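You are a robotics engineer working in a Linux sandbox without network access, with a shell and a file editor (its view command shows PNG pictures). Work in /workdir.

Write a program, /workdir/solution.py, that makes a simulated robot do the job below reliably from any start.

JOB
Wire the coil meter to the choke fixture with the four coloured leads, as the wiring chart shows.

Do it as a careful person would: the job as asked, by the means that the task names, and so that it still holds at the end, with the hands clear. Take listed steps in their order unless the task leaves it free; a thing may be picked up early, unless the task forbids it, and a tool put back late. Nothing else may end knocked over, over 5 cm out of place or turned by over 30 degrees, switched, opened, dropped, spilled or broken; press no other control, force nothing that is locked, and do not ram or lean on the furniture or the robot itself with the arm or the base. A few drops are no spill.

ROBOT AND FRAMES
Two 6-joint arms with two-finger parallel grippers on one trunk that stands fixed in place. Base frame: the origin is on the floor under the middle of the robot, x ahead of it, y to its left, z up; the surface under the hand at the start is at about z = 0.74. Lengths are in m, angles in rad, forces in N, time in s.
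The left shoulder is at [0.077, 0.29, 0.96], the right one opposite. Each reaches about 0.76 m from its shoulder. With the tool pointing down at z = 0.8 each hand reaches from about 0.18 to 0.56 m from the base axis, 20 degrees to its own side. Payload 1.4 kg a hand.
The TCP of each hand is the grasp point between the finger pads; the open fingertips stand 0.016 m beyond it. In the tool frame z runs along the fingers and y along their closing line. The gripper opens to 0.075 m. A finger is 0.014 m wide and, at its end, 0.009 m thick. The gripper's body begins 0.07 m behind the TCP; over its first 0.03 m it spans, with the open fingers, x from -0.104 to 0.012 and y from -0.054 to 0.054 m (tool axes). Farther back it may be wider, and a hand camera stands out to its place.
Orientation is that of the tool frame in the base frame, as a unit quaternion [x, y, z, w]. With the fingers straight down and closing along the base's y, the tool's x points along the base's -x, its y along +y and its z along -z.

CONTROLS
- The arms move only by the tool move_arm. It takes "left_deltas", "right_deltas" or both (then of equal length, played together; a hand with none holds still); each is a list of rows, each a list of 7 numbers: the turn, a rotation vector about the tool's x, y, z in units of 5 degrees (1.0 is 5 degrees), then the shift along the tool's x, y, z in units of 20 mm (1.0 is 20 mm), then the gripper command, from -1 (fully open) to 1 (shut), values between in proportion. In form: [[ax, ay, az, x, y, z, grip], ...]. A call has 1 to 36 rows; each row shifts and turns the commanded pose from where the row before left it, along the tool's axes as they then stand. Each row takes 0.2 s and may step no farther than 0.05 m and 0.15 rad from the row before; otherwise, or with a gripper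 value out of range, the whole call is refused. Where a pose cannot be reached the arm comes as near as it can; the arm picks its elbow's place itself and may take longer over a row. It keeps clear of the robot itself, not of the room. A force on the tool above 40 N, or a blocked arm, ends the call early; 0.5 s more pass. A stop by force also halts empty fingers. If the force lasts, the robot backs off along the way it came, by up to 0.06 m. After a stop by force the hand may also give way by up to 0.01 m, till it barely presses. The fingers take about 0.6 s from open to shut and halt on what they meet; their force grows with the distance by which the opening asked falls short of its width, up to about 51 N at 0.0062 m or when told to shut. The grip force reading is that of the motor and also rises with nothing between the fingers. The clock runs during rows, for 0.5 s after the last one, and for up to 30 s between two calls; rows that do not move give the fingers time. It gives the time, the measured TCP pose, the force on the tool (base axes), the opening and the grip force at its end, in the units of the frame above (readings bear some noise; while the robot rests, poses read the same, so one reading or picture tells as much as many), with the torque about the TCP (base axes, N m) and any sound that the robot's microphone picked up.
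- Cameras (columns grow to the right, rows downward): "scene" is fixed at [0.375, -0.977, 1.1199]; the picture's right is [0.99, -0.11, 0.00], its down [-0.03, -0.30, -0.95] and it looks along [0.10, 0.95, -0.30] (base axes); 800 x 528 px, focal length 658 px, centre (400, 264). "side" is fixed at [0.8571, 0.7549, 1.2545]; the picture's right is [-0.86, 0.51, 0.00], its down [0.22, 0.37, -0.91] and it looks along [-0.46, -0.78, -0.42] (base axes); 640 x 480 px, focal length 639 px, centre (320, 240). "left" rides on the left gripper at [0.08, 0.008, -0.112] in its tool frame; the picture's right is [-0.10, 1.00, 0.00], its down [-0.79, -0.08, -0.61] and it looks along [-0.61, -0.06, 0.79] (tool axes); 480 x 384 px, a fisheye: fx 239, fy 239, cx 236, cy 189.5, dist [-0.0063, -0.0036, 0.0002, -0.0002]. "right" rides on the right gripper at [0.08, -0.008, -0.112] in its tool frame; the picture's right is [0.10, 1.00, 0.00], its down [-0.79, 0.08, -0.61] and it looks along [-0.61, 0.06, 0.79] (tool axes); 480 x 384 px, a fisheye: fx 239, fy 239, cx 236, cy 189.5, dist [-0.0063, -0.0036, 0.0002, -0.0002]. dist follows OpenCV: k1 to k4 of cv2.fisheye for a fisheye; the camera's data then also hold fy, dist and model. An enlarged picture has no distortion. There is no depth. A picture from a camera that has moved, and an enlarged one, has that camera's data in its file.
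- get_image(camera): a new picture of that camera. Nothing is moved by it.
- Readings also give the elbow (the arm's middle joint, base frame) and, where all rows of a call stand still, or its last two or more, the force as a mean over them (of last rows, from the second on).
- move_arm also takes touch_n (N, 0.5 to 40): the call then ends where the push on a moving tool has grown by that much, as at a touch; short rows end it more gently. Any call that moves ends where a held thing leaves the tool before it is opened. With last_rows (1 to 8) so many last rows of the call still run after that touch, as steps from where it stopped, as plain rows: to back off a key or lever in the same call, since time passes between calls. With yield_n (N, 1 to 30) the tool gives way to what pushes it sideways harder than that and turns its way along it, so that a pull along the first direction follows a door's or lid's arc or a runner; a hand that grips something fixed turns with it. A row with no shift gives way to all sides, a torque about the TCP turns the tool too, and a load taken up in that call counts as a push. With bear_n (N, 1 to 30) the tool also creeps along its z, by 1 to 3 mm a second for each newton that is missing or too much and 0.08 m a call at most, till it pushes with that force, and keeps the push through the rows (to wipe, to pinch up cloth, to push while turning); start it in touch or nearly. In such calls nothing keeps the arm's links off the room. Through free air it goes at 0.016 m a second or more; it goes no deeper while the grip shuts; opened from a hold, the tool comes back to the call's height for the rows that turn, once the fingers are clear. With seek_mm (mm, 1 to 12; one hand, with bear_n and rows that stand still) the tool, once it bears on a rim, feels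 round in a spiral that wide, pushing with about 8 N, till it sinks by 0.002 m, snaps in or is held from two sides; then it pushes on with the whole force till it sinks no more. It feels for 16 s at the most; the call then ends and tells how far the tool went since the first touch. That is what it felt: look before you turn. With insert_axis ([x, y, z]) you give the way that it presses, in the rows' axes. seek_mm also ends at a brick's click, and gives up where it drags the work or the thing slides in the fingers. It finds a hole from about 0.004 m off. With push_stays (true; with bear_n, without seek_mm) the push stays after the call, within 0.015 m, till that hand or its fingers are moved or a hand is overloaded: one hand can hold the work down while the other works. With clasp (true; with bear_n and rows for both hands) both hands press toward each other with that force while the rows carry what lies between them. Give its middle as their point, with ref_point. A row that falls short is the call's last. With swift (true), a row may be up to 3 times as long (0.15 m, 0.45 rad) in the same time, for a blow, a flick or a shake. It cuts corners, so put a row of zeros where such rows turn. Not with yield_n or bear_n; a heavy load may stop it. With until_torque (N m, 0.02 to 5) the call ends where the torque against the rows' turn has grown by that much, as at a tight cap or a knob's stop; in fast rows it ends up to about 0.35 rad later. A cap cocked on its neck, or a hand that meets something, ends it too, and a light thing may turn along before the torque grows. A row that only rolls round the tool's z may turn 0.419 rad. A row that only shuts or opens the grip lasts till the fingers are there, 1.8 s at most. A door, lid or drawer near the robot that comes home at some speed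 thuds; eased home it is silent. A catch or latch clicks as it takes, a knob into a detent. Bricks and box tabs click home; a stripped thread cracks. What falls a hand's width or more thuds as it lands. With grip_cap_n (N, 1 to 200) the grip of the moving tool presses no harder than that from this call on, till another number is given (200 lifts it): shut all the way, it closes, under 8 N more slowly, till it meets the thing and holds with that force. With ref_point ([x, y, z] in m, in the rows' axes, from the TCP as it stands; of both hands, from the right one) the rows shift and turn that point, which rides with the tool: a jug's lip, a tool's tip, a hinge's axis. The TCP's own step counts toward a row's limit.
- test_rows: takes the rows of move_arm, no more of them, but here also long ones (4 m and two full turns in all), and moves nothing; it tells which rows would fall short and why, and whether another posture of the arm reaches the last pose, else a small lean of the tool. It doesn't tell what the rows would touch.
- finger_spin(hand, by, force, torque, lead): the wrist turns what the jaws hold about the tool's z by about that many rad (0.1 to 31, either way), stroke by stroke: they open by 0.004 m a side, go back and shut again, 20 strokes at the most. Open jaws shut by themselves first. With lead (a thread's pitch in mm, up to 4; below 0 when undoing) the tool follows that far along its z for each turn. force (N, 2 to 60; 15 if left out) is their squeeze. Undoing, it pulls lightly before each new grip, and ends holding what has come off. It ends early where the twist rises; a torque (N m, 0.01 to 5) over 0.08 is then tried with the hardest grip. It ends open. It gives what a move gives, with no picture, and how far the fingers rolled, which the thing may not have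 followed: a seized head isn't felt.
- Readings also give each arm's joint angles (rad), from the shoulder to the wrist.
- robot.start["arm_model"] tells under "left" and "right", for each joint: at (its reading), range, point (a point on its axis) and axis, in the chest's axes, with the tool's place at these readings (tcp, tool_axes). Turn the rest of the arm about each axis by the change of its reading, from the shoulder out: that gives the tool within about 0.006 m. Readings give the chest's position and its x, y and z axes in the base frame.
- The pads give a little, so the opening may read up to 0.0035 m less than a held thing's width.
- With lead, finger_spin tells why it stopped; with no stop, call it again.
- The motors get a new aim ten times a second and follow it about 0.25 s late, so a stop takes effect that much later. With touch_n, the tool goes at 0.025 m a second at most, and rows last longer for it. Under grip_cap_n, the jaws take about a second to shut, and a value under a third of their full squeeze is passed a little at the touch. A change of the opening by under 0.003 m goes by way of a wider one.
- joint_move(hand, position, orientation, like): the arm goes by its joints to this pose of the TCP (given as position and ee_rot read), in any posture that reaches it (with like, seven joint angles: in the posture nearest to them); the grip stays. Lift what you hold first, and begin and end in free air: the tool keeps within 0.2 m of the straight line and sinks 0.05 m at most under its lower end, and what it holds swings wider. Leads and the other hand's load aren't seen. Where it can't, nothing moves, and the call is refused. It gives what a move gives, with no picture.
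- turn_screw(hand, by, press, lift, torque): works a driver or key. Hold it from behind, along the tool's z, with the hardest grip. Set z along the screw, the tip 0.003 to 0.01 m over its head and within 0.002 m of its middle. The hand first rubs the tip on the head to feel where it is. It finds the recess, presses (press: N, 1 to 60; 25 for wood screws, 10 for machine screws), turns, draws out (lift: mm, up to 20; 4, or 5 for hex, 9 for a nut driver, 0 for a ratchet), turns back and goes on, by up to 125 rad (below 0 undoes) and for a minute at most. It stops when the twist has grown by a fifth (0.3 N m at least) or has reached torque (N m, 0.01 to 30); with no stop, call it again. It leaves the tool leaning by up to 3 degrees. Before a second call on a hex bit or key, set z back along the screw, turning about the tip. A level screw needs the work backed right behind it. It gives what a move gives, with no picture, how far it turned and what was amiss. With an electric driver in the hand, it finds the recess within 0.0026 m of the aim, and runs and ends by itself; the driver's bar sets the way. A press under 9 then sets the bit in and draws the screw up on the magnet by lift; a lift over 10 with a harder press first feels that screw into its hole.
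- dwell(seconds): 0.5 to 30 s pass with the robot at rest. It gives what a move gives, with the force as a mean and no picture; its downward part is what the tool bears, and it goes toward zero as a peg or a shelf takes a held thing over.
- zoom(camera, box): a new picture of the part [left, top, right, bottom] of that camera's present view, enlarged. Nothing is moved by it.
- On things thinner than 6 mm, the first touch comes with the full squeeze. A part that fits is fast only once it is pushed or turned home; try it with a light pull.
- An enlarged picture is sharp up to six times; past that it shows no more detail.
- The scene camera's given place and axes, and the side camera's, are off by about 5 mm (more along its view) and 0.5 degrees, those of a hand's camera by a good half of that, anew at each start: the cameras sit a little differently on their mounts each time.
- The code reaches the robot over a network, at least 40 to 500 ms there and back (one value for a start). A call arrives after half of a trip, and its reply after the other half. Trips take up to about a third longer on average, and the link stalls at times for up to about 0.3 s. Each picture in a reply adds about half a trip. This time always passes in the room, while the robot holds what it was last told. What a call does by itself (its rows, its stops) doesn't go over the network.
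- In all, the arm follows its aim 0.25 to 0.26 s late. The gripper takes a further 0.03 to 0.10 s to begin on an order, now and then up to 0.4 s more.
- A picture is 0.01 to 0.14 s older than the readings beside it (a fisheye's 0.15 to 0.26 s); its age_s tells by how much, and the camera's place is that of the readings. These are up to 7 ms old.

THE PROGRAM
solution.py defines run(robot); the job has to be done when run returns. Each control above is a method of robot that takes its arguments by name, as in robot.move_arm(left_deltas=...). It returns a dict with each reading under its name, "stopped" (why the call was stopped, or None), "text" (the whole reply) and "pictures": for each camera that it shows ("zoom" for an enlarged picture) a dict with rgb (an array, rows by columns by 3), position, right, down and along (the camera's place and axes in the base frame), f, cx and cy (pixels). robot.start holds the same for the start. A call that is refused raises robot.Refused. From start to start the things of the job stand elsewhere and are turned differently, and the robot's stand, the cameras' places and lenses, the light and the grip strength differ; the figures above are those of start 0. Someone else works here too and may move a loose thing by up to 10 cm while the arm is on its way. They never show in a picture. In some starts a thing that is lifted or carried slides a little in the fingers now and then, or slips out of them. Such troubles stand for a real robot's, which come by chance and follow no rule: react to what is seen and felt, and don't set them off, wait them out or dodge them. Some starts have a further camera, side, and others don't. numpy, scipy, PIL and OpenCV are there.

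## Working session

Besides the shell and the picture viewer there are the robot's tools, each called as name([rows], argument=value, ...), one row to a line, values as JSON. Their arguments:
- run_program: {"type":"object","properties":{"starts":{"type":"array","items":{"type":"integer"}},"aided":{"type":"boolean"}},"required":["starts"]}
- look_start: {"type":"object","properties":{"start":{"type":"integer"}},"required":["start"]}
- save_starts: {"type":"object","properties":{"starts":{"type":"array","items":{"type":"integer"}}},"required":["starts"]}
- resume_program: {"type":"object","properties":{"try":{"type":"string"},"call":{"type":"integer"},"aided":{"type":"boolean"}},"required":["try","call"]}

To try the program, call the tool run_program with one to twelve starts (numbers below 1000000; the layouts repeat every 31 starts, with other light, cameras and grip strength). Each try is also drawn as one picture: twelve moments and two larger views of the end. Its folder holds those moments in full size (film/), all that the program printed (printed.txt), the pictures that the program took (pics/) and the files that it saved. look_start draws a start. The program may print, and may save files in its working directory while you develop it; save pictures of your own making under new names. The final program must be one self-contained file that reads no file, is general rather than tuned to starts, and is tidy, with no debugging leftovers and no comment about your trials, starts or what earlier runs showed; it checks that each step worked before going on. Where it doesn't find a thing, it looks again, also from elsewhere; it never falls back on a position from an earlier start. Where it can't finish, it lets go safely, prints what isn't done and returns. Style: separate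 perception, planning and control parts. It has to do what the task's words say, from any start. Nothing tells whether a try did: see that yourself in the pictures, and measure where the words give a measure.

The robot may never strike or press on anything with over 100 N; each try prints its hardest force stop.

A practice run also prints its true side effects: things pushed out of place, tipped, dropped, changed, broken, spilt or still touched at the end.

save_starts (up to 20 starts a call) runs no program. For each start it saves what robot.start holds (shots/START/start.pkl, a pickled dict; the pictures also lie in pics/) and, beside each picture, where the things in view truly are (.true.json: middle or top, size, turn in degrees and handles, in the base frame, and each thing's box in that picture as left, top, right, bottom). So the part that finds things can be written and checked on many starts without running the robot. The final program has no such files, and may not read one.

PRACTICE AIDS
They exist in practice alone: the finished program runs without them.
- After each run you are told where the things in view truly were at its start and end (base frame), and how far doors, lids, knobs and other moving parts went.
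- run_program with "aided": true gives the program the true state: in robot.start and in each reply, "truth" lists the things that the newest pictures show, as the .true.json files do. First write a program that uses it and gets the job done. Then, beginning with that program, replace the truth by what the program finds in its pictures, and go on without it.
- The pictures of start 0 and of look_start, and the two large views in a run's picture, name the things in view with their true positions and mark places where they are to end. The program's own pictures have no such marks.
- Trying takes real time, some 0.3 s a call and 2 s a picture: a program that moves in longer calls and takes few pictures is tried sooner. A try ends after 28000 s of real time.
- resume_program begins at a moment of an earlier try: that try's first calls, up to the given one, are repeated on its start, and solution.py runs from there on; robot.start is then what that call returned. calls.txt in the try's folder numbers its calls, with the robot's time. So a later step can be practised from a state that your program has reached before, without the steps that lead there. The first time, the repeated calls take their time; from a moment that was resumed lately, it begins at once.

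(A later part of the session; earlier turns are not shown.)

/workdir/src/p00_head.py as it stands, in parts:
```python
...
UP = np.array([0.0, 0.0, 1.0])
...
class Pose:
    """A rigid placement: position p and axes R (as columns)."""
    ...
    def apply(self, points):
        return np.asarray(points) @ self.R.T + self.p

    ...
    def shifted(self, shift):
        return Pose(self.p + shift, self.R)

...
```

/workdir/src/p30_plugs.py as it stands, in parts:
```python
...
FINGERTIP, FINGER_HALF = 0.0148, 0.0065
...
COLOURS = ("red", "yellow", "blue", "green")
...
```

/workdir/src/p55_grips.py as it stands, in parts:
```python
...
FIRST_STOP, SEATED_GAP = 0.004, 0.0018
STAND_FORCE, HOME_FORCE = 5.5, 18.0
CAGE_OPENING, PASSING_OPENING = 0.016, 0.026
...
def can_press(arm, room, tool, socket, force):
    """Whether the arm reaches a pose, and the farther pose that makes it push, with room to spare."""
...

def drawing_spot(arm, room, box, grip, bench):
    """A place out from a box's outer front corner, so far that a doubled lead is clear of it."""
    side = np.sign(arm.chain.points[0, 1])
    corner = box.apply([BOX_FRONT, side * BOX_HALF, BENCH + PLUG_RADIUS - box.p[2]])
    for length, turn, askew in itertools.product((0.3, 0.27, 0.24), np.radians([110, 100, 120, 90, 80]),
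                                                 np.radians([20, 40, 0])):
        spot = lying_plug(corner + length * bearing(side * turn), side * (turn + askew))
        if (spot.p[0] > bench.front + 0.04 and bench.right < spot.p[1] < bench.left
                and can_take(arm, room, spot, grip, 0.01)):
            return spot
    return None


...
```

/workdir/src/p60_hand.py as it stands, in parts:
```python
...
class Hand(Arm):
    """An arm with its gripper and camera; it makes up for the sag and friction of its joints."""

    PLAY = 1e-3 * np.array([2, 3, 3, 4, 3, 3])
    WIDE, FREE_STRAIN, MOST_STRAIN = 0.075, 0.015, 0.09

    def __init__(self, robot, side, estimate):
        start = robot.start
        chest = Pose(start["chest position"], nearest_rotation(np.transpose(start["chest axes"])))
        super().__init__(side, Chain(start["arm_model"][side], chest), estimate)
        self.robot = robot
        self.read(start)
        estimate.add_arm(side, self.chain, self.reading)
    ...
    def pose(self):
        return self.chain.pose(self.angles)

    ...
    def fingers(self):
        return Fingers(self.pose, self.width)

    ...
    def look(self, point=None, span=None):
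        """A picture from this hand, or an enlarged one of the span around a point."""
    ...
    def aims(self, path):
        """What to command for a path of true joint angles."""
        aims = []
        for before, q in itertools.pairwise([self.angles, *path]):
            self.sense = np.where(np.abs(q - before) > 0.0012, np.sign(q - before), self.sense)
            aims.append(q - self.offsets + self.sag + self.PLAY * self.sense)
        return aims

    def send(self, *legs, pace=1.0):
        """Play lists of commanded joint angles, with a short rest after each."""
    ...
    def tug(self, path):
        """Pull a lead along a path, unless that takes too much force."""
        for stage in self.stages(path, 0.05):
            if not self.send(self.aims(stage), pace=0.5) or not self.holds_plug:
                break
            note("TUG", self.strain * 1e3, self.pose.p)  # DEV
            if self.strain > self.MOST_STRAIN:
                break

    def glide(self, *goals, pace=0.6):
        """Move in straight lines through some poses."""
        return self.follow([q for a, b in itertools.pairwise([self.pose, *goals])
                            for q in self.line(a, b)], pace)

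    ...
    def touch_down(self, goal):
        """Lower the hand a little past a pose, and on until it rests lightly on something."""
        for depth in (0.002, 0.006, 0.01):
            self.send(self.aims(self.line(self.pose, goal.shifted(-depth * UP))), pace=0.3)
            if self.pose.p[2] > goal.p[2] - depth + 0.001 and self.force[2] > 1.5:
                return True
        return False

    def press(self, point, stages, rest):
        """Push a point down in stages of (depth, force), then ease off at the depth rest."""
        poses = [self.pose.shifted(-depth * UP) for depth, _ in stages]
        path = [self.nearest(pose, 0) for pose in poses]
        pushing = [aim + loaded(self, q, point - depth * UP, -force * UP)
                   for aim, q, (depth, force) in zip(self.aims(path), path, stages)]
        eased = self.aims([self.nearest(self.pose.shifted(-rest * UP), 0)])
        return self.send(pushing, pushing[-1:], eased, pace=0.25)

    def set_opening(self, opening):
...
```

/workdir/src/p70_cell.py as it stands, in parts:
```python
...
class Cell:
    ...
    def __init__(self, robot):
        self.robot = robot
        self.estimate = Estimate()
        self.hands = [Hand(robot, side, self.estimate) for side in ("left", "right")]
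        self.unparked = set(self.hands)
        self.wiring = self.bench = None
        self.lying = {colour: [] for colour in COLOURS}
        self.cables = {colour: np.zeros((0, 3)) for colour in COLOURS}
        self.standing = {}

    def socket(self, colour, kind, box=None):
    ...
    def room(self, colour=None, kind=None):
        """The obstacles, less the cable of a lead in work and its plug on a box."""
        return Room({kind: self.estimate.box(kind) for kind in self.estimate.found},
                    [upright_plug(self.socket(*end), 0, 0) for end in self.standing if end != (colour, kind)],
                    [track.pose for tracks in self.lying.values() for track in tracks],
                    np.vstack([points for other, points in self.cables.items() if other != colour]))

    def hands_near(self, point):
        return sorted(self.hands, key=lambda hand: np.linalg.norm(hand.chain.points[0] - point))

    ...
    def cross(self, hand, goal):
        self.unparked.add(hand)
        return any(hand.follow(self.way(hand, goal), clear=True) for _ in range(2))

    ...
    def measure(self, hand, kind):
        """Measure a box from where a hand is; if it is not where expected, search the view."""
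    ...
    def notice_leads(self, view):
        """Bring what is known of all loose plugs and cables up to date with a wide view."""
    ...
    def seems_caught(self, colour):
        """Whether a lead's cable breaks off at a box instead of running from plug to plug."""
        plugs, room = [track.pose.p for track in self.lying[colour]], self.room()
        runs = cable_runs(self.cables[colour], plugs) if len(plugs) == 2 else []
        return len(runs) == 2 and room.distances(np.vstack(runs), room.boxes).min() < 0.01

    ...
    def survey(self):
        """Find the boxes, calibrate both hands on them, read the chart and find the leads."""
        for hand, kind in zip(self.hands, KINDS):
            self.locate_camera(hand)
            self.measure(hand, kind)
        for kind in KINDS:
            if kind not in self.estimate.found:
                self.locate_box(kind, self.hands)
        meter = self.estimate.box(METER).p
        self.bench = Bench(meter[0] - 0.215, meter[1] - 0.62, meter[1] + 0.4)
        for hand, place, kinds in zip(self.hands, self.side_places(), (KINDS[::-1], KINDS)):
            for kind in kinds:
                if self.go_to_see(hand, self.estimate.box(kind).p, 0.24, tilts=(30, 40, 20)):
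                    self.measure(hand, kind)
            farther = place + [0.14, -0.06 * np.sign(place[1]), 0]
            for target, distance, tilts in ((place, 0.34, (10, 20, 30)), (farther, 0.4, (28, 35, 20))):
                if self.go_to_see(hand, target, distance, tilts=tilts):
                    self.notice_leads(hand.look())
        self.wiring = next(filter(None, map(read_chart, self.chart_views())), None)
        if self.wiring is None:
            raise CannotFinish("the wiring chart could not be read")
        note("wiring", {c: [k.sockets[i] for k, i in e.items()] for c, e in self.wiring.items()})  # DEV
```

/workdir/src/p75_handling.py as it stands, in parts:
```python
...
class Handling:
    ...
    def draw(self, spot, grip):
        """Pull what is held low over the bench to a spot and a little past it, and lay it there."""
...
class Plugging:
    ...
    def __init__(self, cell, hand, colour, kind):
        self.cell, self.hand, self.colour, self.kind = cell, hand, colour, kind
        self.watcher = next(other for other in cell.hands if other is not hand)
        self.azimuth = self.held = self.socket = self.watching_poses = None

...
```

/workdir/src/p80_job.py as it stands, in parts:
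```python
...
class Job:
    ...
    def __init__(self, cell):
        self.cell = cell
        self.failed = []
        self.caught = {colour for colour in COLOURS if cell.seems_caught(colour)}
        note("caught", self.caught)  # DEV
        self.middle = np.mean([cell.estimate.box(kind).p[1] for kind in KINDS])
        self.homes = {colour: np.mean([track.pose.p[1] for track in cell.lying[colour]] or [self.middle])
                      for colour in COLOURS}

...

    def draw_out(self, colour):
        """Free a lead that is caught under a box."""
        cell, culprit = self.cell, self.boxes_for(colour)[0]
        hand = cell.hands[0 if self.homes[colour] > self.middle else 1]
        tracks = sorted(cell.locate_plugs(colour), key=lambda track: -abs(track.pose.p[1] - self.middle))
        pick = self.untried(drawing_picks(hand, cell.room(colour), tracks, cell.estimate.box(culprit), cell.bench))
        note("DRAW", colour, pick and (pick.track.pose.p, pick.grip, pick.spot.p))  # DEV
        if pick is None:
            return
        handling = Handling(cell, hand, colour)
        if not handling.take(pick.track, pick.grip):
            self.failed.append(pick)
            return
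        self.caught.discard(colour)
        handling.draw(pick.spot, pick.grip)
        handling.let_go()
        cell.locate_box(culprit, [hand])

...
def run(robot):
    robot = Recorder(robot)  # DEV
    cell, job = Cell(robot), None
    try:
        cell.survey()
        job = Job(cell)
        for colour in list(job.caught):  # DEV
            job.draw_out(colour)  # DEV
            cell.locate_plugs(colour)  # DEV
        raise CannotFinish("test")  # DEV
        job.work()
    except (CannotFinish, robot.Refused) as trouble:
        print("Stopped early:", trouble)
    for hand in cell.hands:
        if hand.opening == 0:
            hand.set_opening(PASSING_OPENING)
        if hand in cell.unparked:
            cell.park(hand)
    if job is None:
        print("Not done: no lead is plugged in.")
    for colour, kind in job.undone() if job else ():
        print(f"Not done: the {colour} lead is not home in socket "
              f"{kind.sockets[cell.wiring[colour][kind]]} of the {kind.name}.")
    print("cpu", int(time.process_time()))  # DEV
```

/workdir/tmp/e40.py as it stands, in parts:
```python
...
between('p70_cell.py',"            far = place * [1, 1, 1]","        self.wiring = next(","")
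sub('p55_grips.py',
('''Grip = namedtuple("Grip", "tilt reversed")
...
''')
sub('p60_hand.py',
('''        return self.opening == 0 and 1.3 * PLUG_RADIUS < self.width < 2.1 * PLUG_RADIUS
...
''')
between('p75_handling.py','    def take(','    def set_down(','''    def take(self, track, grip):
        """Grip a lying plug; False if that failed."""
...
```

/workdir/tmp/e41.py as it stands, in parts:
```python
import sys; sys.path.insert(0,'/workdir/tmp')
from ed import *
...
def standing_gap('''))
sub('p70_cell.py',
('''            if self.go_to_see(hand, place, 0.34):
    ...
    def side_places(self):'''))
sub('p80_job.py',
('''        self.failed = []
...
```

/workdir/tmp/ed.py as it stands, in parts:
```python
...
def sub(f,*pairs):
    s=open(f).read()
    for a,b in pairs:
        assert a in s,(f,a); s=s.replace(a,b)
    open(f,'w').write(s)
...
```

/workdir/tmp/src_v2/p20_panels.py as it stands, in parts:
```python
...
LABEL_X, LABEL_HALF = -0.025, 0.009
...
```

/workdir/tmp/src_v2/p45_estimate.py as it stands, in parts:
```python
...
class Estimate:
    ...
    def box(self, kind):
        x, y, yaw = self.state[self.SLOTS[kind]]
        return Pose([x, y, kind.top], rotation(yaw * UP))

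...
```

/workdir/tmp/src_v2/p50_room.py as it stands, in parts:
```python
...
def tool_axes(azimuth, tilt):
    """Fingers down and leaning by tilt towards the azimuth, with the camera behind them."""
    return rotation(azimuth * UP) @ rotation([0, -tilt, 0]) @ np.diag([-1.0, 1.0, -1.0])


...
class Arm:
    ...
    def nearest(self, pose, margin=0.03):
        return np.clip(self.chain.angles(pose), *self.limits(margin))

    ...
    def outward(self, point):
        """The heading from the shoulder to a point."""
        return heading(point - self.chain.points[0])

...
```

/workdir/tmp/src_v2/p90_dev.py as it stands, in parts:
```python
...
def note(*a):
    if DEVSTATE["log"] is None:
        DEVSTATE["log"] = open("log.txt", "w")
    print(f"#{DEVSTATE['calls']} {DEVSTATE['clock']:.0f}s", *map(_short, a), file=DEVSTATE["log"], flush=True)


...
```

View /workdir/runs/019_start15/film.png

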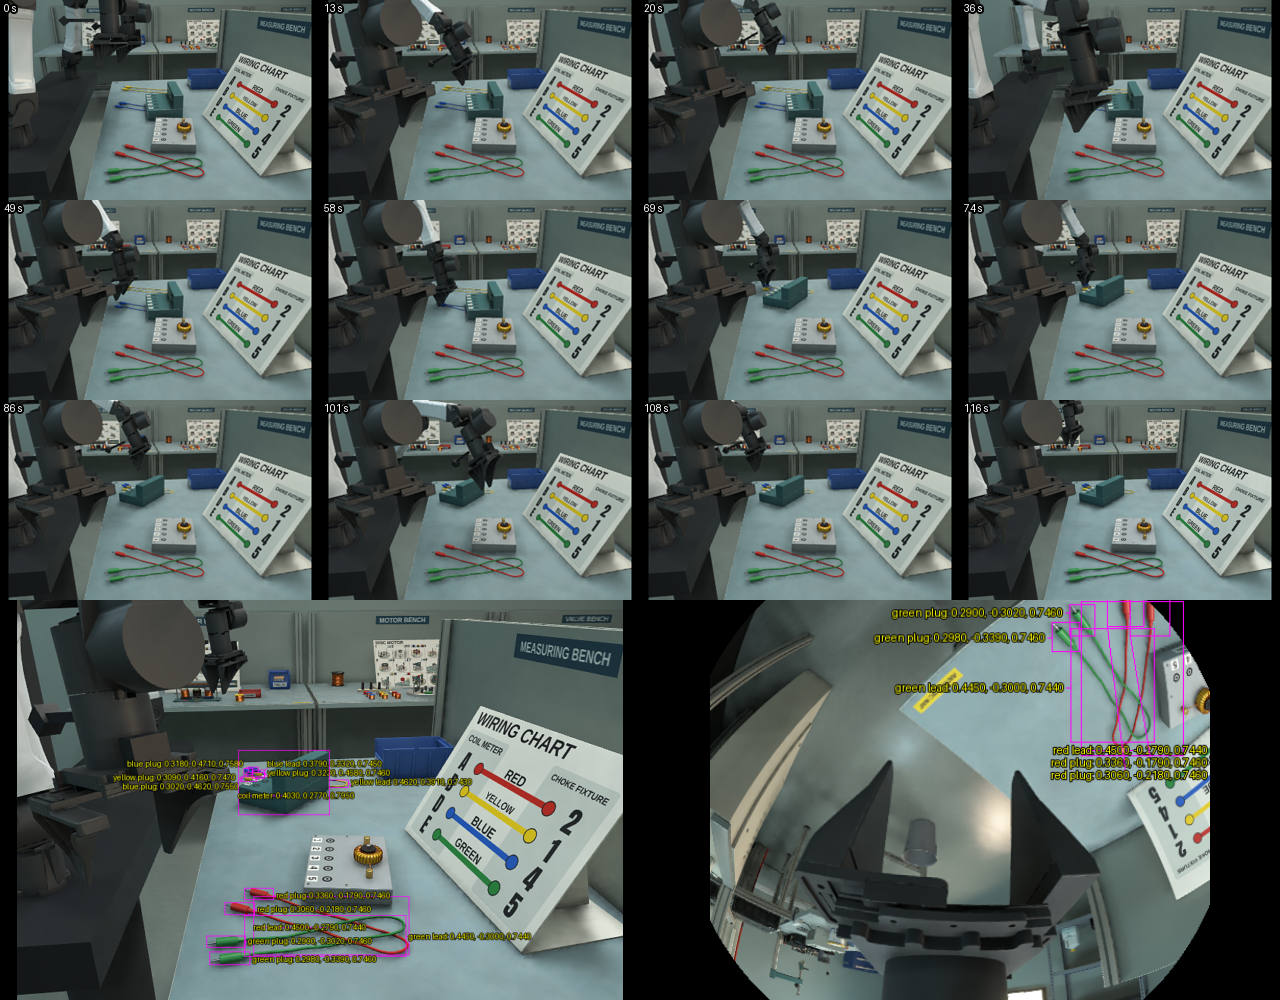

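```bash
cd /workdir/src; cat > ../tmp/e42.py <<'E'
import sys; sys.path.insert(0,'/workdir/tmp')
from ed import *
sub('p70_cell.py',
('''        self.standing = {}
''','''        self.standing, self.caught = {}, set()
'''),
('''                    self.notice_leads(hand.look())
        self.wiring''','''                    self.notice_leads(hand.look())
            self.caught |= {colour for colour in COLOURS if self.seems_caught(colour)
                            and self.hands_near(self.lying[colour][0].pose.p)[0] is hand}
        note("caught", self.caught)  # DEV
        self.wiring'''))
sub('p80_job.py',
('''        self.caught = {colour for colour in COLOURS if cell.seems_caught(colour)}
        note("caught", self.caught)  # DEV
''',''),("list(job.caught)","list(cell.caught)"),
('''        self.caught.discard(colour)
        handling.draw(pick.spot, pick.grip)
''','''        cell.caught.discard(colour)
        helper = cell.other(hand)
        self.hold_down(helper, culprit)
        handling.draw(pick.spot, pick.grip)
        helper.glide(helper.pose.shifted(0.04 * UP))
'''),
('''    def draw_out(self''','''    def hold_down(self, hand, kind):
        """Press a box onto the bench with shut fingers."""
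        cell = self.cell
        for height in (0.08, 0.015):
            tool = steadying_pose(hand, cell.room(), cell.estimate.box(kind))
            note("HOLD", hand.side, tool and tool.p)  # DEV
            if tool is None:
                return
            if height > 0.05:
                hand.opening = hand.WIDE
                cell.cross(hand, tool.shifted(height * UP))
                cell.measure(hand, kind)
            else:
                hand.opening = 0
                hand.glide(tool.shifted(height * UP))
        hand.touch_down(tool)
        hand.press(hand.pose.apply([0, 0, FINGERTIP]), [(0, STEADYING_FORCE)])

    def draw_out(self'''))
sub('p70_cell.py',('''    def hands_near(self''','''    def other(self, hand):
        return next(other for other in self.hands if other is not hand)

    def hands_near(self'''))
sub('p75_handling.py',("next(other for other in cell.hands if other is not hand)","cell.other(hand)"))
sub('p60_hand.py',
('''    def press(self, point, stages, rest):
        """Push a point down in stages of (depth, force), then ease off at the depth rest."""''',
'''    def press(self, point, stages, rest=None):
        """Push a point down in stages of (depth, force); ease off at the depth rest, if given."""'''),
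('''        eased = self.aims([self.nearest(self.pose.shifted(-rest * UP), 0)])
        return self.send(pushing, pushing[-1:], eased, pace=0.25)
''','''        eased = [] if rest is None else [self.aims([self.nearest(self.pose.shifted(-rest * UP), 0)])]
        return self.send(pushing, pushing[-1:], *eased, pace=0.25)
'''),("0.075, 0.015, 0.09","0.075, 0.015, 0.12"),
('note("TUG", self.strain * 1e3, self.pose.p)','note("TUG", self.strain * 1e3, self.pose.p, self.force)'))
sub('p55_grips.py',("STAND_FORCE, HOME_FORCE = 5.5, 18.0","STAND_FORCE, HOME_FORCE, STEADYING_FORCE = 5.5, 18.0, 22.0"),
('''def drawing_spot(''','''def steadying_pose(arm, room, box):
    """A pose with the shut fingertips on the front of a box's panel, far to this arm's side."""
    side = np.sign(arm.chain.points[0, 1])
    for aside, tilt, share in itertools.product((0.085, 0.054, 0.018), np.radians([25, 35, 45]), (1, 0.6)):
        point = box.apply([0.8 * LABEL_X, side * aside, 0])
        axes = tool_axes(share * arm.outward(point), tilt)
        tool = Pose(point + FINGER_HALF * np.sin(tilt) * UP - FINGERTIP * axes[:, 2], axes)
        if can_press(arm, room, tool.shifted(0.005 * UP), point, STEADYING_FORCE):
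            return tool
    return None


def drawing_spot('''))
E
python ../tmp/e42.py; python ../tmp/build.py
```

```text
2242 lines
```

run_program(starts=[1,3,14,15,20,9,29], aided=true)

```text
start 1: the program ran to its end; ended at 103 s after 63 calls; force stops 0; side effects: none; picture: runs/020_start1/film.png
truly, at the start (base frame, m): red lead middle [0.541, -0.327, 0.743]; red plug middle [0.385, -0.308, 0.746], turned -77.0 degrees; red plug middle [0.396, -0.351, 0.746], turned -77.0 degrees; yellow lead middle [0.566, 0.347, 0.743]; yellow plug middle [0.425, 0.413, 0.746], turned -101.0 degrees; yellow plug middle [0.417, 0.37, 0.746], turned -101.0 degrees; blue lead middle [0.551, 0.16, 0.743]; blue plug middle [0.429, 0.255, 0.746], turned -120.0 degrees; blue plug middle [0.408, 0.216, 0.746], turned -120.0 degrees; green lead middle [0.456, -0.467, 0.743]; green plug middle [0.305, -0.439, 0.746], turned -92.0 degrees; green plug middle [0.303, -0.483, 0.746], turned -92.0 degrees; coil meter middle [0.487, 0.065, 0.794], turned -90.0 degrees; choke fixture middle [0.429, -0.162, 0.771], turned -96.0 degrees
truly, at the end (base frame, m): red lead middle [0.541, -0.327, 0.743]; red plug middle [0.385, -0.308, 0.746], turned -77.0 degrees; red plug middle [0.396, -0.351, 0.746], turned -77.0 degrees; yellow lead middle [0.566, 0.347, 0.743]; yellow plug middle [0.425, 0.413, 0.746], turned -101.0 degrees; yellow plug middle [0.417, 0.37, 0.746], turned -101.0 degrees; blue lead middle [0.434, 0.265, 0.743]; blue plug middle [0.3, 0.412, 0.747], turned -135.0 degrees; blue plug middle [0.36, 0.306, 0.747], turned -145.0 degrees; green lead middle [0.456, -0.467, 0.743]; green plug middle [0.305, -0.439, 0.746], turned -92.0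 degrees; green plug middle [0.303, -0.483, 0.746], turned -92.0 degrees; choke fixture middle [0.429, -0.162, 0.771], turned -96.0 degrees
Stopped early: test
Not done: the yellow lead is not home in socket B of the meter.
Not done: the yellow lead is not home in socket 1 of the fixture.
Not done: the green lead is not home in socket 5 of the fixture.
Not done: the green lead is not home in socket E of the meter.
Not done: the blue lead is not home in socket D of the meter.
Not done: the blue lead is not home in socket 4 of the fixture.
Not done: the red lead is not home in socket 2 of the fixture.
Not done: the red lead is not home in socket A of the meter.
cpu 11

start 3: the program ran to its end; ended at 123 s after 63 calls; force stops 0; side effects: none; picture: runs/020_start3/film.png
truly, at the start (base frame, m): red lead middle [0.498, -0.34, 0.743]; red plug middle [0.361, -0.268, 0.746], turned -108.0 degrees; red plug middle [0.347, -0.31, 0.746], turned -107.0 degrees; yellow lead middle [0.518, 0.479, 0.743]; yellow plug middle [0.363, 0.473, 0.746], turned -79.0 degrees; yellow plug middle [0.371, 0.43, 0.746], turned -79.0 degrees; blue lead middle [0.544, 0.192, 0.743]; blue plug middle [0.435, 0.301, 0.746], turned -127.0 degrees; blue plug middle [0.408, 0.266, 0.746], turned -127.0 degrees; green lead middle [0.487, -0.396, 0.743]; green plug middle [0.336, -0.393, 0.746], turned -88.0 degrees; green plug middle [0.335, -0.415, 0.746], turned -85.0 degrees; choke fixture middle [0.513, -0.108, 0.771], turned -85.0 degrees; coil meter middle [0.537, 0.115, 0.795], turned -90.0 degrees
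truly, at the end (base frame, m): red lead middle [0.498, -0.34, 0.743]; red plug middle [0.361, -0.268, 0.746], turned -108.0 degrees; red plug middle [0.347, -0.31, 0.746], turned -107.0 degrees; yellow lead middle [0.517, 0.48, 0.743]; yellow plug middle [0.363, 0.478, 0.746], turned -82.0 degrees; yellow plug middle [0.371, 0.427, 0.747], turned -79.0 degrees; blue lead middle [0.471, 0.275, 0.744]; blue plug middle [0.355, 0.473, 0.759], turned -157.0 degrees; blue plug middle [0.426, 0.288, 0.747], turned -133.0 degrees; green lead middle [0.487, -0.396, 0.743]; green plug middle [0.336, -0.393, 0.746], turned -88.0 degrees; green plug middle [0.335, -0.415, 0.746], turned -85.0 degrees
Stopped early: test
Not done: the yellow lead is not home in socket B of the meter.
Not done: the yellow lead is not home in socket 1 of the fixture.
Not done: the green lead is not home in socket 5 of the fixture.
Not done: the green lead is not home in socket E of the meter.
Not done: the red lead is not home in socket 2 of the fixture.
Not done: the red lead is not home in socket A of the meter.
Not done: the blue lead is not home in socket D of the meter.
Not done: the blue lead is not home in socket 4 of the fixture.
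cpu 13

start 14: the program ran to its end; ended at 193 s after 89 calls; force stops 0; side effects: none; picture: runs/020_start14/film.png
truly, at the start (base frame, m): red lead middle [0.434, -0.193, 0.743]; red plug middle [0.283, -0.219, 0.746], turned -72.0 degrees; red plug middle [0.296, -0.261, 0.746], turned -72.0 degrees; yellow lead middle [0.571, 0.536, 0.743]; yellow plug middle [0.419, 0.509, 0.746], turned -72.0 degrees; yellow plug middle [0.433, 0.467, 0.746], turned -72.0 degrees; blue lead middle [0.49, 0.163, 0.743]; blue plug middle [0.373, 0.265, 0.746], turned -123.0 degrees; blue plug middle [0.349, 0.227, 0.746], turned -123.0 degrees; green lead middle [0.458, -0.287, 0.743]; green plug middle [0.313, -0.338, 0.746], turned -62.0 degrees; green plug middle [0.333, -0.377, 0.746], turned -62.0 degrees; coil meter middle [0.488, 0.115, 0.795], turned -90.0 degrees; choke fixture middle [0.535, -0.106, 0.772], turned -91.0 degrees
truly, at the end (base frame, m): red lead middle [0.425, -0.284, 0.746]; red plug middle [0.355, -0.411, 0.747], turned -28.0 degrees; red plug middle [0.365, -0.431, 0.747], turned -22.0 degrees; yellow lead middle [0.571, 0.536, 0.743]; yellow plug middle [0.419, 0.509, 0.746], turned -72.0 degrees; yellow plug middle [0.433, 0.467, 0.746], turned -72.0 degrees; blue lead middle [0.483, 0.173, 0.743]; blue plug middle [0.369, 0.277, 0.747], turned -131.0 degrees; blue plug middle [0.392, 0.279, 0.748], turned -164.0 degrees; green lead middle [0.458, -0.288, 0.743]; green plug middle [0.311, -0.341, 0.747], turned -63.0 degrees; green plug middle [0.343, -0.39, 0.747], turned -56.0 degrees
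Stopped early: test
Not done: the yellow lead is not home in socket B of the meter.
Not done: the yellow lead is not home in socket 1 of the fixture.
Not done: the green lead is not home in socket 5 of the fixture.
Not done: the green lead is not home in socket E of the meter.
Not done: the red lead is not home in socket 2 of the fixture.
Not done: the red lead is not home in socket A of the meter.
Not done: the blue lead is not home in socket D of the meter.
Not done: the blue lead is not home in socket 4 of the fixture.
cpu 16

start 15: the program ran to its end; ended at 109 s after 61 calls; force stops 0; side effects: none; picture: runs/020_start15/film.png
truly, at the start (base frame, m): red lead middle [0.45, -0.279, 0.744]; red plug middle [0.336, -0.179, 0.746], turned -120.0 degrees; red plug middle [0.306, -0.218, 0.746], turned -120.0 degrees; yellow lead middle [0.461, 0.39, 0.743]; yellow plug middle [0.323, 0.458, 0.746], turned -108.0 degrees; yellow plug middle [0.309, 0.416, 0.746], turned -108.0 degrees; blue lead middle [0.433, 0.138, 0.743]; blue plug middle [0.3, 0.216, 0.746], turned -112.0 degrees; blue plug middle [0.284, 0.175, 0.746], turned -112.0 degrees; green lead middle [0.445, -0.3, 0.744]; green plug middle [0.29, -0.302, 0.746], turned -87.0 degrees; green plug middle [0.298, -0.339, 0.746], turned -82.0 degrees; coil meter middle [0.487, 0.115, 0.795], turned -90.0 degrees; choke fixture middle [0.498, -0.127, 0.771], turned -100.0 degrees
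truly, at the end (base frame, m): red lead middle [0.45, -0.279, 0.744]; red plug middle [0.336, -0.179, 0.746], turned -120.0 degrees; red plug middle [0.306, -0.218, 0.746], turned -120.0 degrees; yellow lead middle [0.462, 0.397, 0.743]; yellow plug middle [0.321, 0.464, 0.746], turned -105.0 degrees; yellow plug middle [0.31, 0.42, 0.747], turned -107.0 degrees; blue lead middle [0.407, 0.229, 0.744]; blue plug middle [0.345, 0.416, 0.754], turned -166.0 degrees; blue plug middle [0.346, 0.303, 0.747], turned -150.0 degrees; green lead middle [0.445, -0.3, 0.744]; green plug middle [0.29, -0.302, 0.746], turned -87.0 degrees; green plug middle [0.298, -0.339, 0.746], turned -82.0 degrees
Stopped early: test
Not done: the yellow lead is not home in socket B of the meter.
Not done: the yellow lead is not home in socket 1 of the fixture.
Not done: the green lead is not home in socket 5 of the fixture.
Not done: the green lead is not home in socket E of the meter.
Not done: the blue lead is not home in socket D of the meter.
Not done: the blue lead is not home in socket 4 of the fixture.
Not done: the red lead is not home in socket 2 of the fixture.
Not done: the red lead is not home in socket A of the meter.
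cpu 12

start 20: the program ran to its end; ended at 196 s after 96 calls; force stops 1, the hardest at 40 N; side effects: none; picture: runs/020_start20/film.png
truly, at the start (base frame, m): red lead middle [0.419, -0.263, 0.743]; red plug middle [0.285, -0.339, 0.746], turned -52.0 degrees; red plug middle [0.313, -0.374, 0.746], turned -52.0 degrees; yellow lead middle [0.543, 0.386, 0.743]; yellow plug middle [0.389, 0.393, 0.746], turned -84.0 degrees; yellow plug middle [0.393, 0.349, 0.746], turned -84.0 degrees; blue lead middle [0.47, 0.172, 0.743]; blue plug middle [0.326, 0.228, 0.746], turned -103.0 degrees; blue plug middle [0.316, 0.185, 0.746], turned -103.0 degrees; green lead middle [0.477, -0.453, 0.743]; green plug middle [0.324, -0.437, 0.746], turned -88.0 degrees; green plug middle [0.326, -0.481, 0.746], turned -88.0 degrees; choke fixture middle [0.415, -0.165, 0.772], turned -94.0 degrees; coil meter middle [0.488, 0.065, 0.794], turned -90.0 degrees
truly, at the end (base frame, m): red lead middle [0.335, -0.339, 0.743]; red plug middle [0.253, -0.459, 0.747], turned -21.0 degrees; red plug middle [0.265, -0.478, 0.747], turned -34.0 degrees; yellow lead middle [0.543, 0.387, 0.743]; yellow plug middle [0.389, 0.393, 0.746], turned -84.0 degrees; yellow plug middle [0.393, 0.35, 0.747], turned -84.0 degrees; blue lead middle [0.399, 0.277, 0.746]; blue plug middle [0.316, 0.414, 0.747], turned -138.0 degrees; blue plug middle [0.315, 0.39, 0.747], turned 23.0 degrees; green lead middle [0.477, -0.453, 0.743]; green plug middle [0.324, -0.437, 0.746], turned -88.0 degrees; green plug middle [0.326, -0.481, 0.746], turned -88.0 degrees; choke fixture middle [0.35, -0.18, 0.772], turned -130.0 degrees
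Stopped early: test
Not done: the yellow lead is not home in socket B of the meter.
Not done: the yellow lead is not home in socket 1 of the fixture.
Not done: the green lead is not home in socket 5 of the fixture.
Not done: the green lead is not home in socket E of the meter.
Not done: the red lead is not home in socket 2 of the fixture.
Not done: the red lead is not home in socket A of the meter.
Not done: the blue lead is not home in socket D of the meter.
Not done: the blue lead is not home in socket 4 of the fixture.
cpu 18

start 9: the program ran to its end; ended at 109 s after 59 calls; force stops 0; side effects: none; picture: runs/020_start9/film.png
truly, at the start (base frame, m): red lead middle [0.441, -0.281, 0.743]; red plug middle [0.297, -0.335, 0.747], turned -62.0 degrees; red plug middle [0.318, -0.374, 0.746], turned -61.0 degrees; yellow lead middle [0.505, 0.227, 0.744]; yellow plug middle [0.383, 0.321, 0.746], turned -120.0 degrees; yellow plug middle [0.363, 0.285, 0.746], turned -123.0 degrees; blue lead middle [0.456, 0.202, 0.744]; blue plug middle [0.309, 0.224, 0.746], turned -90.0 degrees; blue plug middle [0.297, 0.184, 0.746], turned -91.0 degrees; green lead middle [0.521, -0.488, 0.743]; green plug middle [0.386, -0.456, 0.746], turned -95.0 degrees; green plug middle [0.383, -0.5, 0.746], turned -95.0 degrees; choke fixture middle [0.442, -0.217, 0.772], turned -107.0 degrees; coil meter middle [0.488, 0.015, 0.794], turned -90.0 degrees; wiring chart middle [0.73, -0.295, 0.873], turned -97.0 degrees
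truly, at the end (base frame, m): red lead middle [0.383, -0.343, 0.743]; red plug middle [0.3, -0.465, 0.747], turned -25.0 degrees; red plug middle [0.352, -0.487, 0.747], turned -9.0 degrees; yellow lead middle [0.505, 0.227, 0.744]; yellow plug middle [0.383, 0.321, 0.746], turned -120.0 degrees; yellow plug middle [0.363, 0.285, 0.746], turned -123.0 degrees; blue lead middle [0.456, 0.202, 0.744]; blue plug middle [0.309, 0.224, 0.746], turned -90.0 degrees; blue plug middle [0.297, 0.184, 0.746], turned -91.0 degrees; green lead middle [0.524, -0.49, 0.743]; green plug middle [0.387, -0.456, 0.746], turned -94.0 degrees; green plug middle [0.392, -0.499, 0.747], turned -97.0 degrees; choke fixture middle [0.396, -0.224, 0.772], turned -132.0 degrees
Stopped early: test
Not done: the yellow lead is not home in socket B of the meter.
Not done: the yellow lead is not home in socket 1 of the fixture.
Not done: the green lead is not home in socket 5 of the fixture.
Not done: the green lead is not home in socket E of the meter.
Not done: the blue lead is not home in socket D of the meter.
Not done: the blue lead is not home in socket 4 of the fixture.
Not done: the red lead is not home in socket 2 of the fixture.
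Not done: the red lead is not home in socket A of the meter.
cpu 14

start 29: the program ran to its end; ended at 115 s after 62 calls; force stops 0; side effects: none; picture: runs/020_start29/film.png
truly, at the start (base frame, m): red lead middle [0.499, -0.155, 0.743]; red plug middle [0.346, -0.131, 0.746], turned -91.0 degrees; red plug middle [0.346, -0.175, 0.746], turned -91.0 degrees; yellow lead middle [0.548, 0.343, 0.743]; yellow plug middle [0.415, 0.394, 0.746], turned -122.0 degrees; yellow plug middle [0.392, 0.356, 0.746], turned -122.0 degrees; blue lead middle [0.64, 0.317, 0.743]; blue plug middle [0.483, 0.308, 0.746], turned -65.0 degrees; blue plug middle [0.502, 0.269, 0.746], turned -65.0 degrees; green lead middle [0.546, -0.488, 0.743]; green plug middle [0.414, -0.409, 0.746], turned -113.0 degrees; green plug middle [0.397, -0.449, 0.746], turned -113.0 degrees; coil meter middle [0.537, 0.115, 0.794], turned -90.0 degrees; choke fixture middle [0.532, -0.111, 0.772], turned -88.0 degrees
truly, at the end (base frame, m): red lead middle [0.449, -0.249, 0.744]; red plug middle [0.358, -0.427, 0.746], turned -31.0 degrees; red plug middle [0.39, -0.311, 0.747], turned -46.0 degrees; yellow lead middle [0.548, 0.343, 0.743]; yellow plug middle [0.415, 0.394, 0.746], turned -122.0 degrees; yellow plug middle [0.392, 0.356, 0.746], turned -122.0 degrees; blue lead middle [0.64, 0.317, 0.743]; blue plug middle [0.483, 0.308, 0.746], turned -65.0 degrees; blue plug middle [0.502, 0.269, 0.746], turned -65.0 degrees; green lead middle [0.546, -0.488, 0.743]; green plug middle [0.414, -0.409, 0.746], turned -113.0 degrees; green plug middle [0.397, -0.449, 0.746], turned -113.0 degrees
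Stopped early: test
Not done: the green lead is not home in socket 5 of the fixture.
Not done: the green lead is not home in socket E of the meter.
Not done: the yellow lead is not home in socket B of the meter.
Not done: the yellow lead is not home in socket 1 of the fixture.
Not done: the blue lead is not home in socket D of the meter.
Not done: the blue lead is not home in socket 4 of the fixture.
Not done: the red lead is not home in socket 2 of the fixture.
Not done: the red lead is not home in socket A of the meter.
cpu 12
```

```bash
cd /workdir/tmp; for s in 1 3 14 15 20 9 29; do echo == $s; W=130 ./lg.sh 020_start$s 20 200 " (TUG|DRAW|caught|HOLD) "; grep observe ../runs/020_start$s/log.txt | awk '{print $1,$5,$(NF-2),$(NF-1),$NF}' | tail -n +5; done; W=150 ./lg.sh 020_start3 30 60 " play "; cat lg.sh
```

```text
== 1
#24 35s caught {'blue'}
#28 42s DRAW blue ([0.432 0.249 0.745] (0.209 False -0.022) [0.311 0.438 0.746])
#35 53s HOLD right [0.424 -0.031 0.804]
#37 58s HOLD right [0.423 -0.032 0.804]
#42 68s TUG 25.3 [0.422 0.238 0.773] [4.6 -3.4 -3.6]
#43 70s TUG 43.4 [0.414 0.268 0.777] [5.8 -5.2 -3.6]
#44 72s TUG 46.2 [0.383 0.306 0.778] [6.4 -7.9 -3.7]
#45 74s TUG 3.4 [0.326 0.371 0.776] [0.700 0.800 -0.400]
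#46 75s TUG 2.6 [0.298 0.413 0.778] [0.800 -0.900 0]
#47 77s TUG 3.0 [0.270 0.458 0.780] [0.400 -0.900 0.300]
#18 meter [0.451 0.057 -0.010]
#20 fixture [0.385 -0.167 -0.117]
#37 meter [0.449 0.057 -0.012]
#57 meter [0.428 0.054 0.213]
#57 meter [0.404 0.057 0.498]
== 3
#24 42s caught {'blue'}
#31 53s DRAW blue ([0.444 0.301 0.745] (0.209 False -0.022) [0.371 0.497 0.746])
#38 68s HOLD right [0.486 0.028 0.804]
#40 73s HOLD right [0.486 0.028 0.804]
#44 84s TUG 23.0 [0.434 0.296 0.771] [4.2 -3.7 -3.0]
#45 86s TUG 12.3 [0.415 0.340 0.773] [2.4 -0.4 0.3]
#46 88s TUG 27.5 [0.410 0.375 0.777] [4.3 -4.0 -0.4]
#47 90s TUG 38.5 [0.402 0.411 0.781] [5.2 -6.1 -1.0]
#48 92s TUG 33.3 [0.377 0.453 0.780] [3.2 -5.7 -0.5]
#49 94s TUG 30.8 [0.354 0.496 0.781] [1.6 -6.1 -0.8]
#18 meter [0.512 0.116 -0.000]
#20 fixture [0.488 -0.110 0.092]
#40 meter [0.511 0.117 0.002]
#57 meter [0.512 0.116 0.003]
== 14
#24 45s caught {'blue', 'red'}
#28 52s DRAW blue ([0.384 0.264 0.746] (0.209 False -0.022) [0.322 0.495 0.746])
#35 68s HOLD right [0.437 0.026 0.804]
#37 73s HOLD right [0.438 0.026 0.804]
#41 84s TUG 24.2 [0.377 0.259 0.772] [3.7 -6.0 -5.5]
#42 86s TUG 54.5 [0.382 0.282 0.777] [7.2 -12.1 -8.9]
#56 116s DRAW red ([0.310 -0.263 0.746] (0.209 False 0.022) [0.371 -0.485 0.746])
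#64 132s HOLD left [0.488 -0.016 0.790]
#66 138s HOLD left [0.489 -0.017 0.790]
#71 151s TUG 7.4 [0.312 -0.267 0.770] [1.1 1.4 -0.9]
#72 153s TUG 23.9 [0.337 -0.306 0.776] [3.1 2.2 0.3]
#73 155s TUG 40.8 [0.362 -0.343 0.781] [4.5 7.4 -2.8]
#74 157s TUG 57.4 [0.377 -0.370 0.781] [6.9 14.3 -3.9]
#75 159s TUG 78.9 [0.387 -0.389 0.781] [8.2 17.4 -3.0]
#76 161s TUG 71.1 [0.374 -0.441 0.776] [5.1 14.2 -2.1]
#18 meter [0.462 0.115 0.003]
#20 fixture [0.511 -0.106 -0.013]
#37 meter [0.462 0.115 0.005]
#49 meter [0.463 0.115 0.004]
#66 fixture [0.513 -0.106 -0.015]
#84 fixture [0.510 -0.107 -0.037]
#84 fixture [0.508 -0.110 -0.075]
== 15
#24 37s caught {'blue'}
#28 44s DRAW blue ([0.300 0.216 0.746] (0.209 False -0.022) [0.312 0.496 0.746])
#35 56s HOLD right [0.425 0.027 0.804]
#37 60s HOLD right [0.426 0.028 0.804]
#41 71s TUG 16.6 [0.302 0.220 0.773] [2.3 -2.5 -0.3]
#42 72s TUG 44.1 [0.325 0.250 0.780] [3.8 -7.3 -2.6]
#43 74s TUG 69.4 [0.344 0.287 0.786] [7.8 -11.4 -4.5]
#44 76s TUG 58.7 [0.333 0.336 0.782] [6.5 -11.2 0.2]
#45 78s TUG 68.3 [0.334 0.367 0.783] [8.0 -14.2 -3.9]
#46 80s TUG 74.3 [0.325 0.405 0.781] [7.5 -15.9 -3.0]
#47 81s TUG 78.8 [0.315 0.447 0.778] [9.2 -14.9 -2.6]
#18 meter [0.452 0.117 -0.008]
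#20 fixture [0.462 -0.123 -0.172]
#37 meter [0.451 0.117 -0.011]
#55 meter [0.450 0.121 -0.010]
== 20
#24 43s caught {'blue', 'red'}
#28 51s DRAW blue ([0.334 0.232 0.747] (0.209 False -0.022) [0.321 0.450 0.746])
#35 65s HOLD right [0.438 -0.019 0.804]
#37 69s HOLD right [0.439 -0.018 0.804]
#41 80s TUG 17.3 [0.337 0.234 0.774] [2.5 -1.8 -2.4]
#42 82s TUG 39.5 [0.352 0.272 0.781] [5.8 -4.8 -2.2]
#43 84s TUG 45.7 [0.353 0.317 0.784] [5.3 -5.8 -3.7]
#44 86s TUG 43.6 [0.345 0.361 0.784] [5.1 -7.5 -0.8]
#45 88s TUG 46.0 [0.334 0.396 0.783] [4.9 -10.3 -2.0]
#65 127s DRAW red ([0.327 -0.376 0.746] (0.209 False 0.022) [0.299 -0.551 0.746])
#72 143s HOLD left [0.375 -0.070 0.790]
#74 148s HOLD left [0.375 -0.070 0.790]
#79 161s TUG 20.3 [0.321 -0.373 0.772] [2.9 4.1 -1.3]
#80 163s TUG 30.0 [0.316 -0.412 0.774] [3.7 7.8 -2.1]
#81 165s TUG 33.8 [0.299 -0.452 0.774] [4.0 8.9 -1.3]
#82 167s TUG 51.1 [0.284 -0.475 0.773] [4.5 12.2 -2.3]
#18 meter [0.463 0.069 0.010]
#20 fixture [0.393 -0.160 -0.055]
#37 meter [0.463 0.071 0.012]
#58 meter [0.437 0.052 0.310]
#58 meter [0.407 0.073 0.637]
#74 fixture [0.394 -0.161 -0.057]
#91 fixture [0.357 -0.144 -0.285]
#91 fixture [0.338 -0.157 -0.696]
== 9
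#24 38s caught {'red'}
#27 41s DRAW red ([0.311 -0.380 0.746] (0.209 False 0.022) [0.290 -0.593 0.746])
#34 55s HOLD left [0.410 -0.124 0.790]
#36 60s HOLD left [0.411 -0.124 0.790]
#41 72s TUG 18.7 [0.309 -0.378 0.770] [2.3 5.0 -2.3]
#42 74s TUG 34.3 [0.314 -0.408 0.772] [6.0 7.4 -3.7]
#43 76s TUG 35.5 [0.303 -0.445 0.772] [5.5 8.9 -3.1]
#44 78s TUG 49.8 [0.294 -0.475 0.770] [3.7 11.8 -3.1]
#45 80s TUG 80.4 [0.286 -0.489 0.770] [5.2 16.6 -3.5]
#18 meter [0.463 0.012 -0.007]
#20 fixture [0.408 -0.216 -0.310]
#36 fixture [0.408 -0.216 -0.312]
#54 fixture [0.397 -0.204 -0.466]
#54 fixture [0.368 -0.209 -0.748]
== 29
#24 40s caught {'red'}
#27 43s DRAW red ([0.356 -0.174 0.745] (0.209 False 0.022) [0.370 -0.494 0.746])
#34 56s HOLD left [0.477 -0.024 0.790]
#36 61s HOLD left [0.477 -0.025 0.790]
#40 72s TUG 10.7 [0.362 -0.177 0.772] [1.5 1.3 -1.0]
#41 74s TUG 31.8 [0.379 -0.215 0.777] [5.9 4.4 -3.2]
#42 75s TUG 43.8 [0.387 -0.255 0.779] [5.9 6.5 -4.2]
#43 77s TUG 52.8 [0.392 -0.289 0.782] [7.1 10.0 -5.5]
#44 79s TUG 49.5 [0.379 -0.332 0.781] [2.7 12.2 -0.9]
#45 81s TUG 51.0 [0.373 -0.376 0.781] [3.2 9.6 0.0]
#46 83s TUG 57.2 [0.366 -0.417 0.779] [3.7 11.0 0.5]
#47 85s TUG 66.6 [0.363 -0.455 0.778] [4.3 13.9 0.5]
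#18 meter [0.511 0.116 0.002]
#20 fixture [0.505 -0.112 0.047]
#36 fixture [0.506 -0.112 0.046]
#56 fixture [0.505 -0.112 0.038]
#32 57s play left 9 [0.426 0.287 0.793] strain 3.6 F (0.200 0.600 -0.500) w 0.075 
#34 59s play left 4 [0.428 0.285 0.773] strain 2.1 F (-0.600 -0.100 0) w 0.075 
#36 61s play left 5 [0.427 0.285 0.754] strain 2.1 F (-0.200 0.200 3.0) w 0.075 
#38 68s play left 2 [0.427 0.285 0.755] strain 1.926 F (0.700 0.200 1.200) w 0.024 
#39 73s play right 21 [0.489 0.027 0.888] strain 5.3 F (0.300 0.300 -0.100) w 0.075 
#41 76s play right 6 [0.485 0.027 0.816] strain 3.4 F (-0.500 -0.400 0.600) w 0 
#42 78s play right 4 [0.485 0.028 0.804] strain 2.3 F (-1.600 -1.200 1.600) w 0 
#43 82s play right 18 [0.479 0.025 0.798] strain 127.6 F (-0.800 -0.400 20.9) w 0 
#44 84s play left 6 [0.434 0.296 0.771] strain 23.0 F (4.2 -3.7 -3.0) w 0.024 
#45 86s play left 5 [0.415 0.340 0.773] strain 12.3 F (2.4 -0.400 0.300) w 0.011 (heard: thud)
#46 88s play left 6 [0.410 0.375 0.777] strain 27.5 F (4.3 -4.0 -0.400) w 0.011 
#47 90s play left 6 [0.402 0.411 0.781] strain 38.5 F (5.2 -6.1 -1) w 0.011 
#48 92s play left 6 [0.377 0.453 0.780] strain 33.3 F (3.2 -5.7 -0.500) w 0.011 
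#49 94s play left 6 [0.354 0.496 0.781] strain 30.8 F (1.600 -6.1 -0.800) w 0.011 
#50 96s play left 6 [0.357 0.482 0.771] strain 7.9 F (0.600 -0.900 6.5) w 0.011 
#51 97s play left 4 [0.357 0.484 0.770] strain 15.3 F (-1.600 -2.5 14.8) w 0.011 
#52 100s play right 10 [0.479 0.024 0.834] strain 4.3 F (-0.100 0.300 -0.900) w 0 
#53 101s play left 1 [0.355 0.490 0.758] strain 6.5 F (1.200 0.800 5.2) w 0.026 
#54 103s play left 5 [0.351 0.492 0.778] strain 9.9 F (0.100 -0.500 -1.100) w 0.026 
#55 108s play right 22 [0.227 -0.500 0.989] strain 1.402 F (0.700 -0.800 0) w 0 
#56 112s play left 16 [0.443 0.132 0.929] strain 3.0 F (-1.200 0.600 -0.400) w 0.026 
#58 117s play left 14 [0.354 0.485 0.840] strain 2.1 F (-1.900 -1.700 0.100) w 0.026 
#!/bin/bash
# lg.sh RUN from to [pattern]
awk -v a=$2 -v b=$3 '{n=substr($1,2)+0} n>=a && n<=b' /workdir/runs/$1/log.txt | grep -E "${4:- (PICK|stand|DONE|watcher|no|home|take|Moved|SNAG|CHECK) }" | sed 's/((\[/[/; s/\.000//g' | cut -c1-${W:-200}
```

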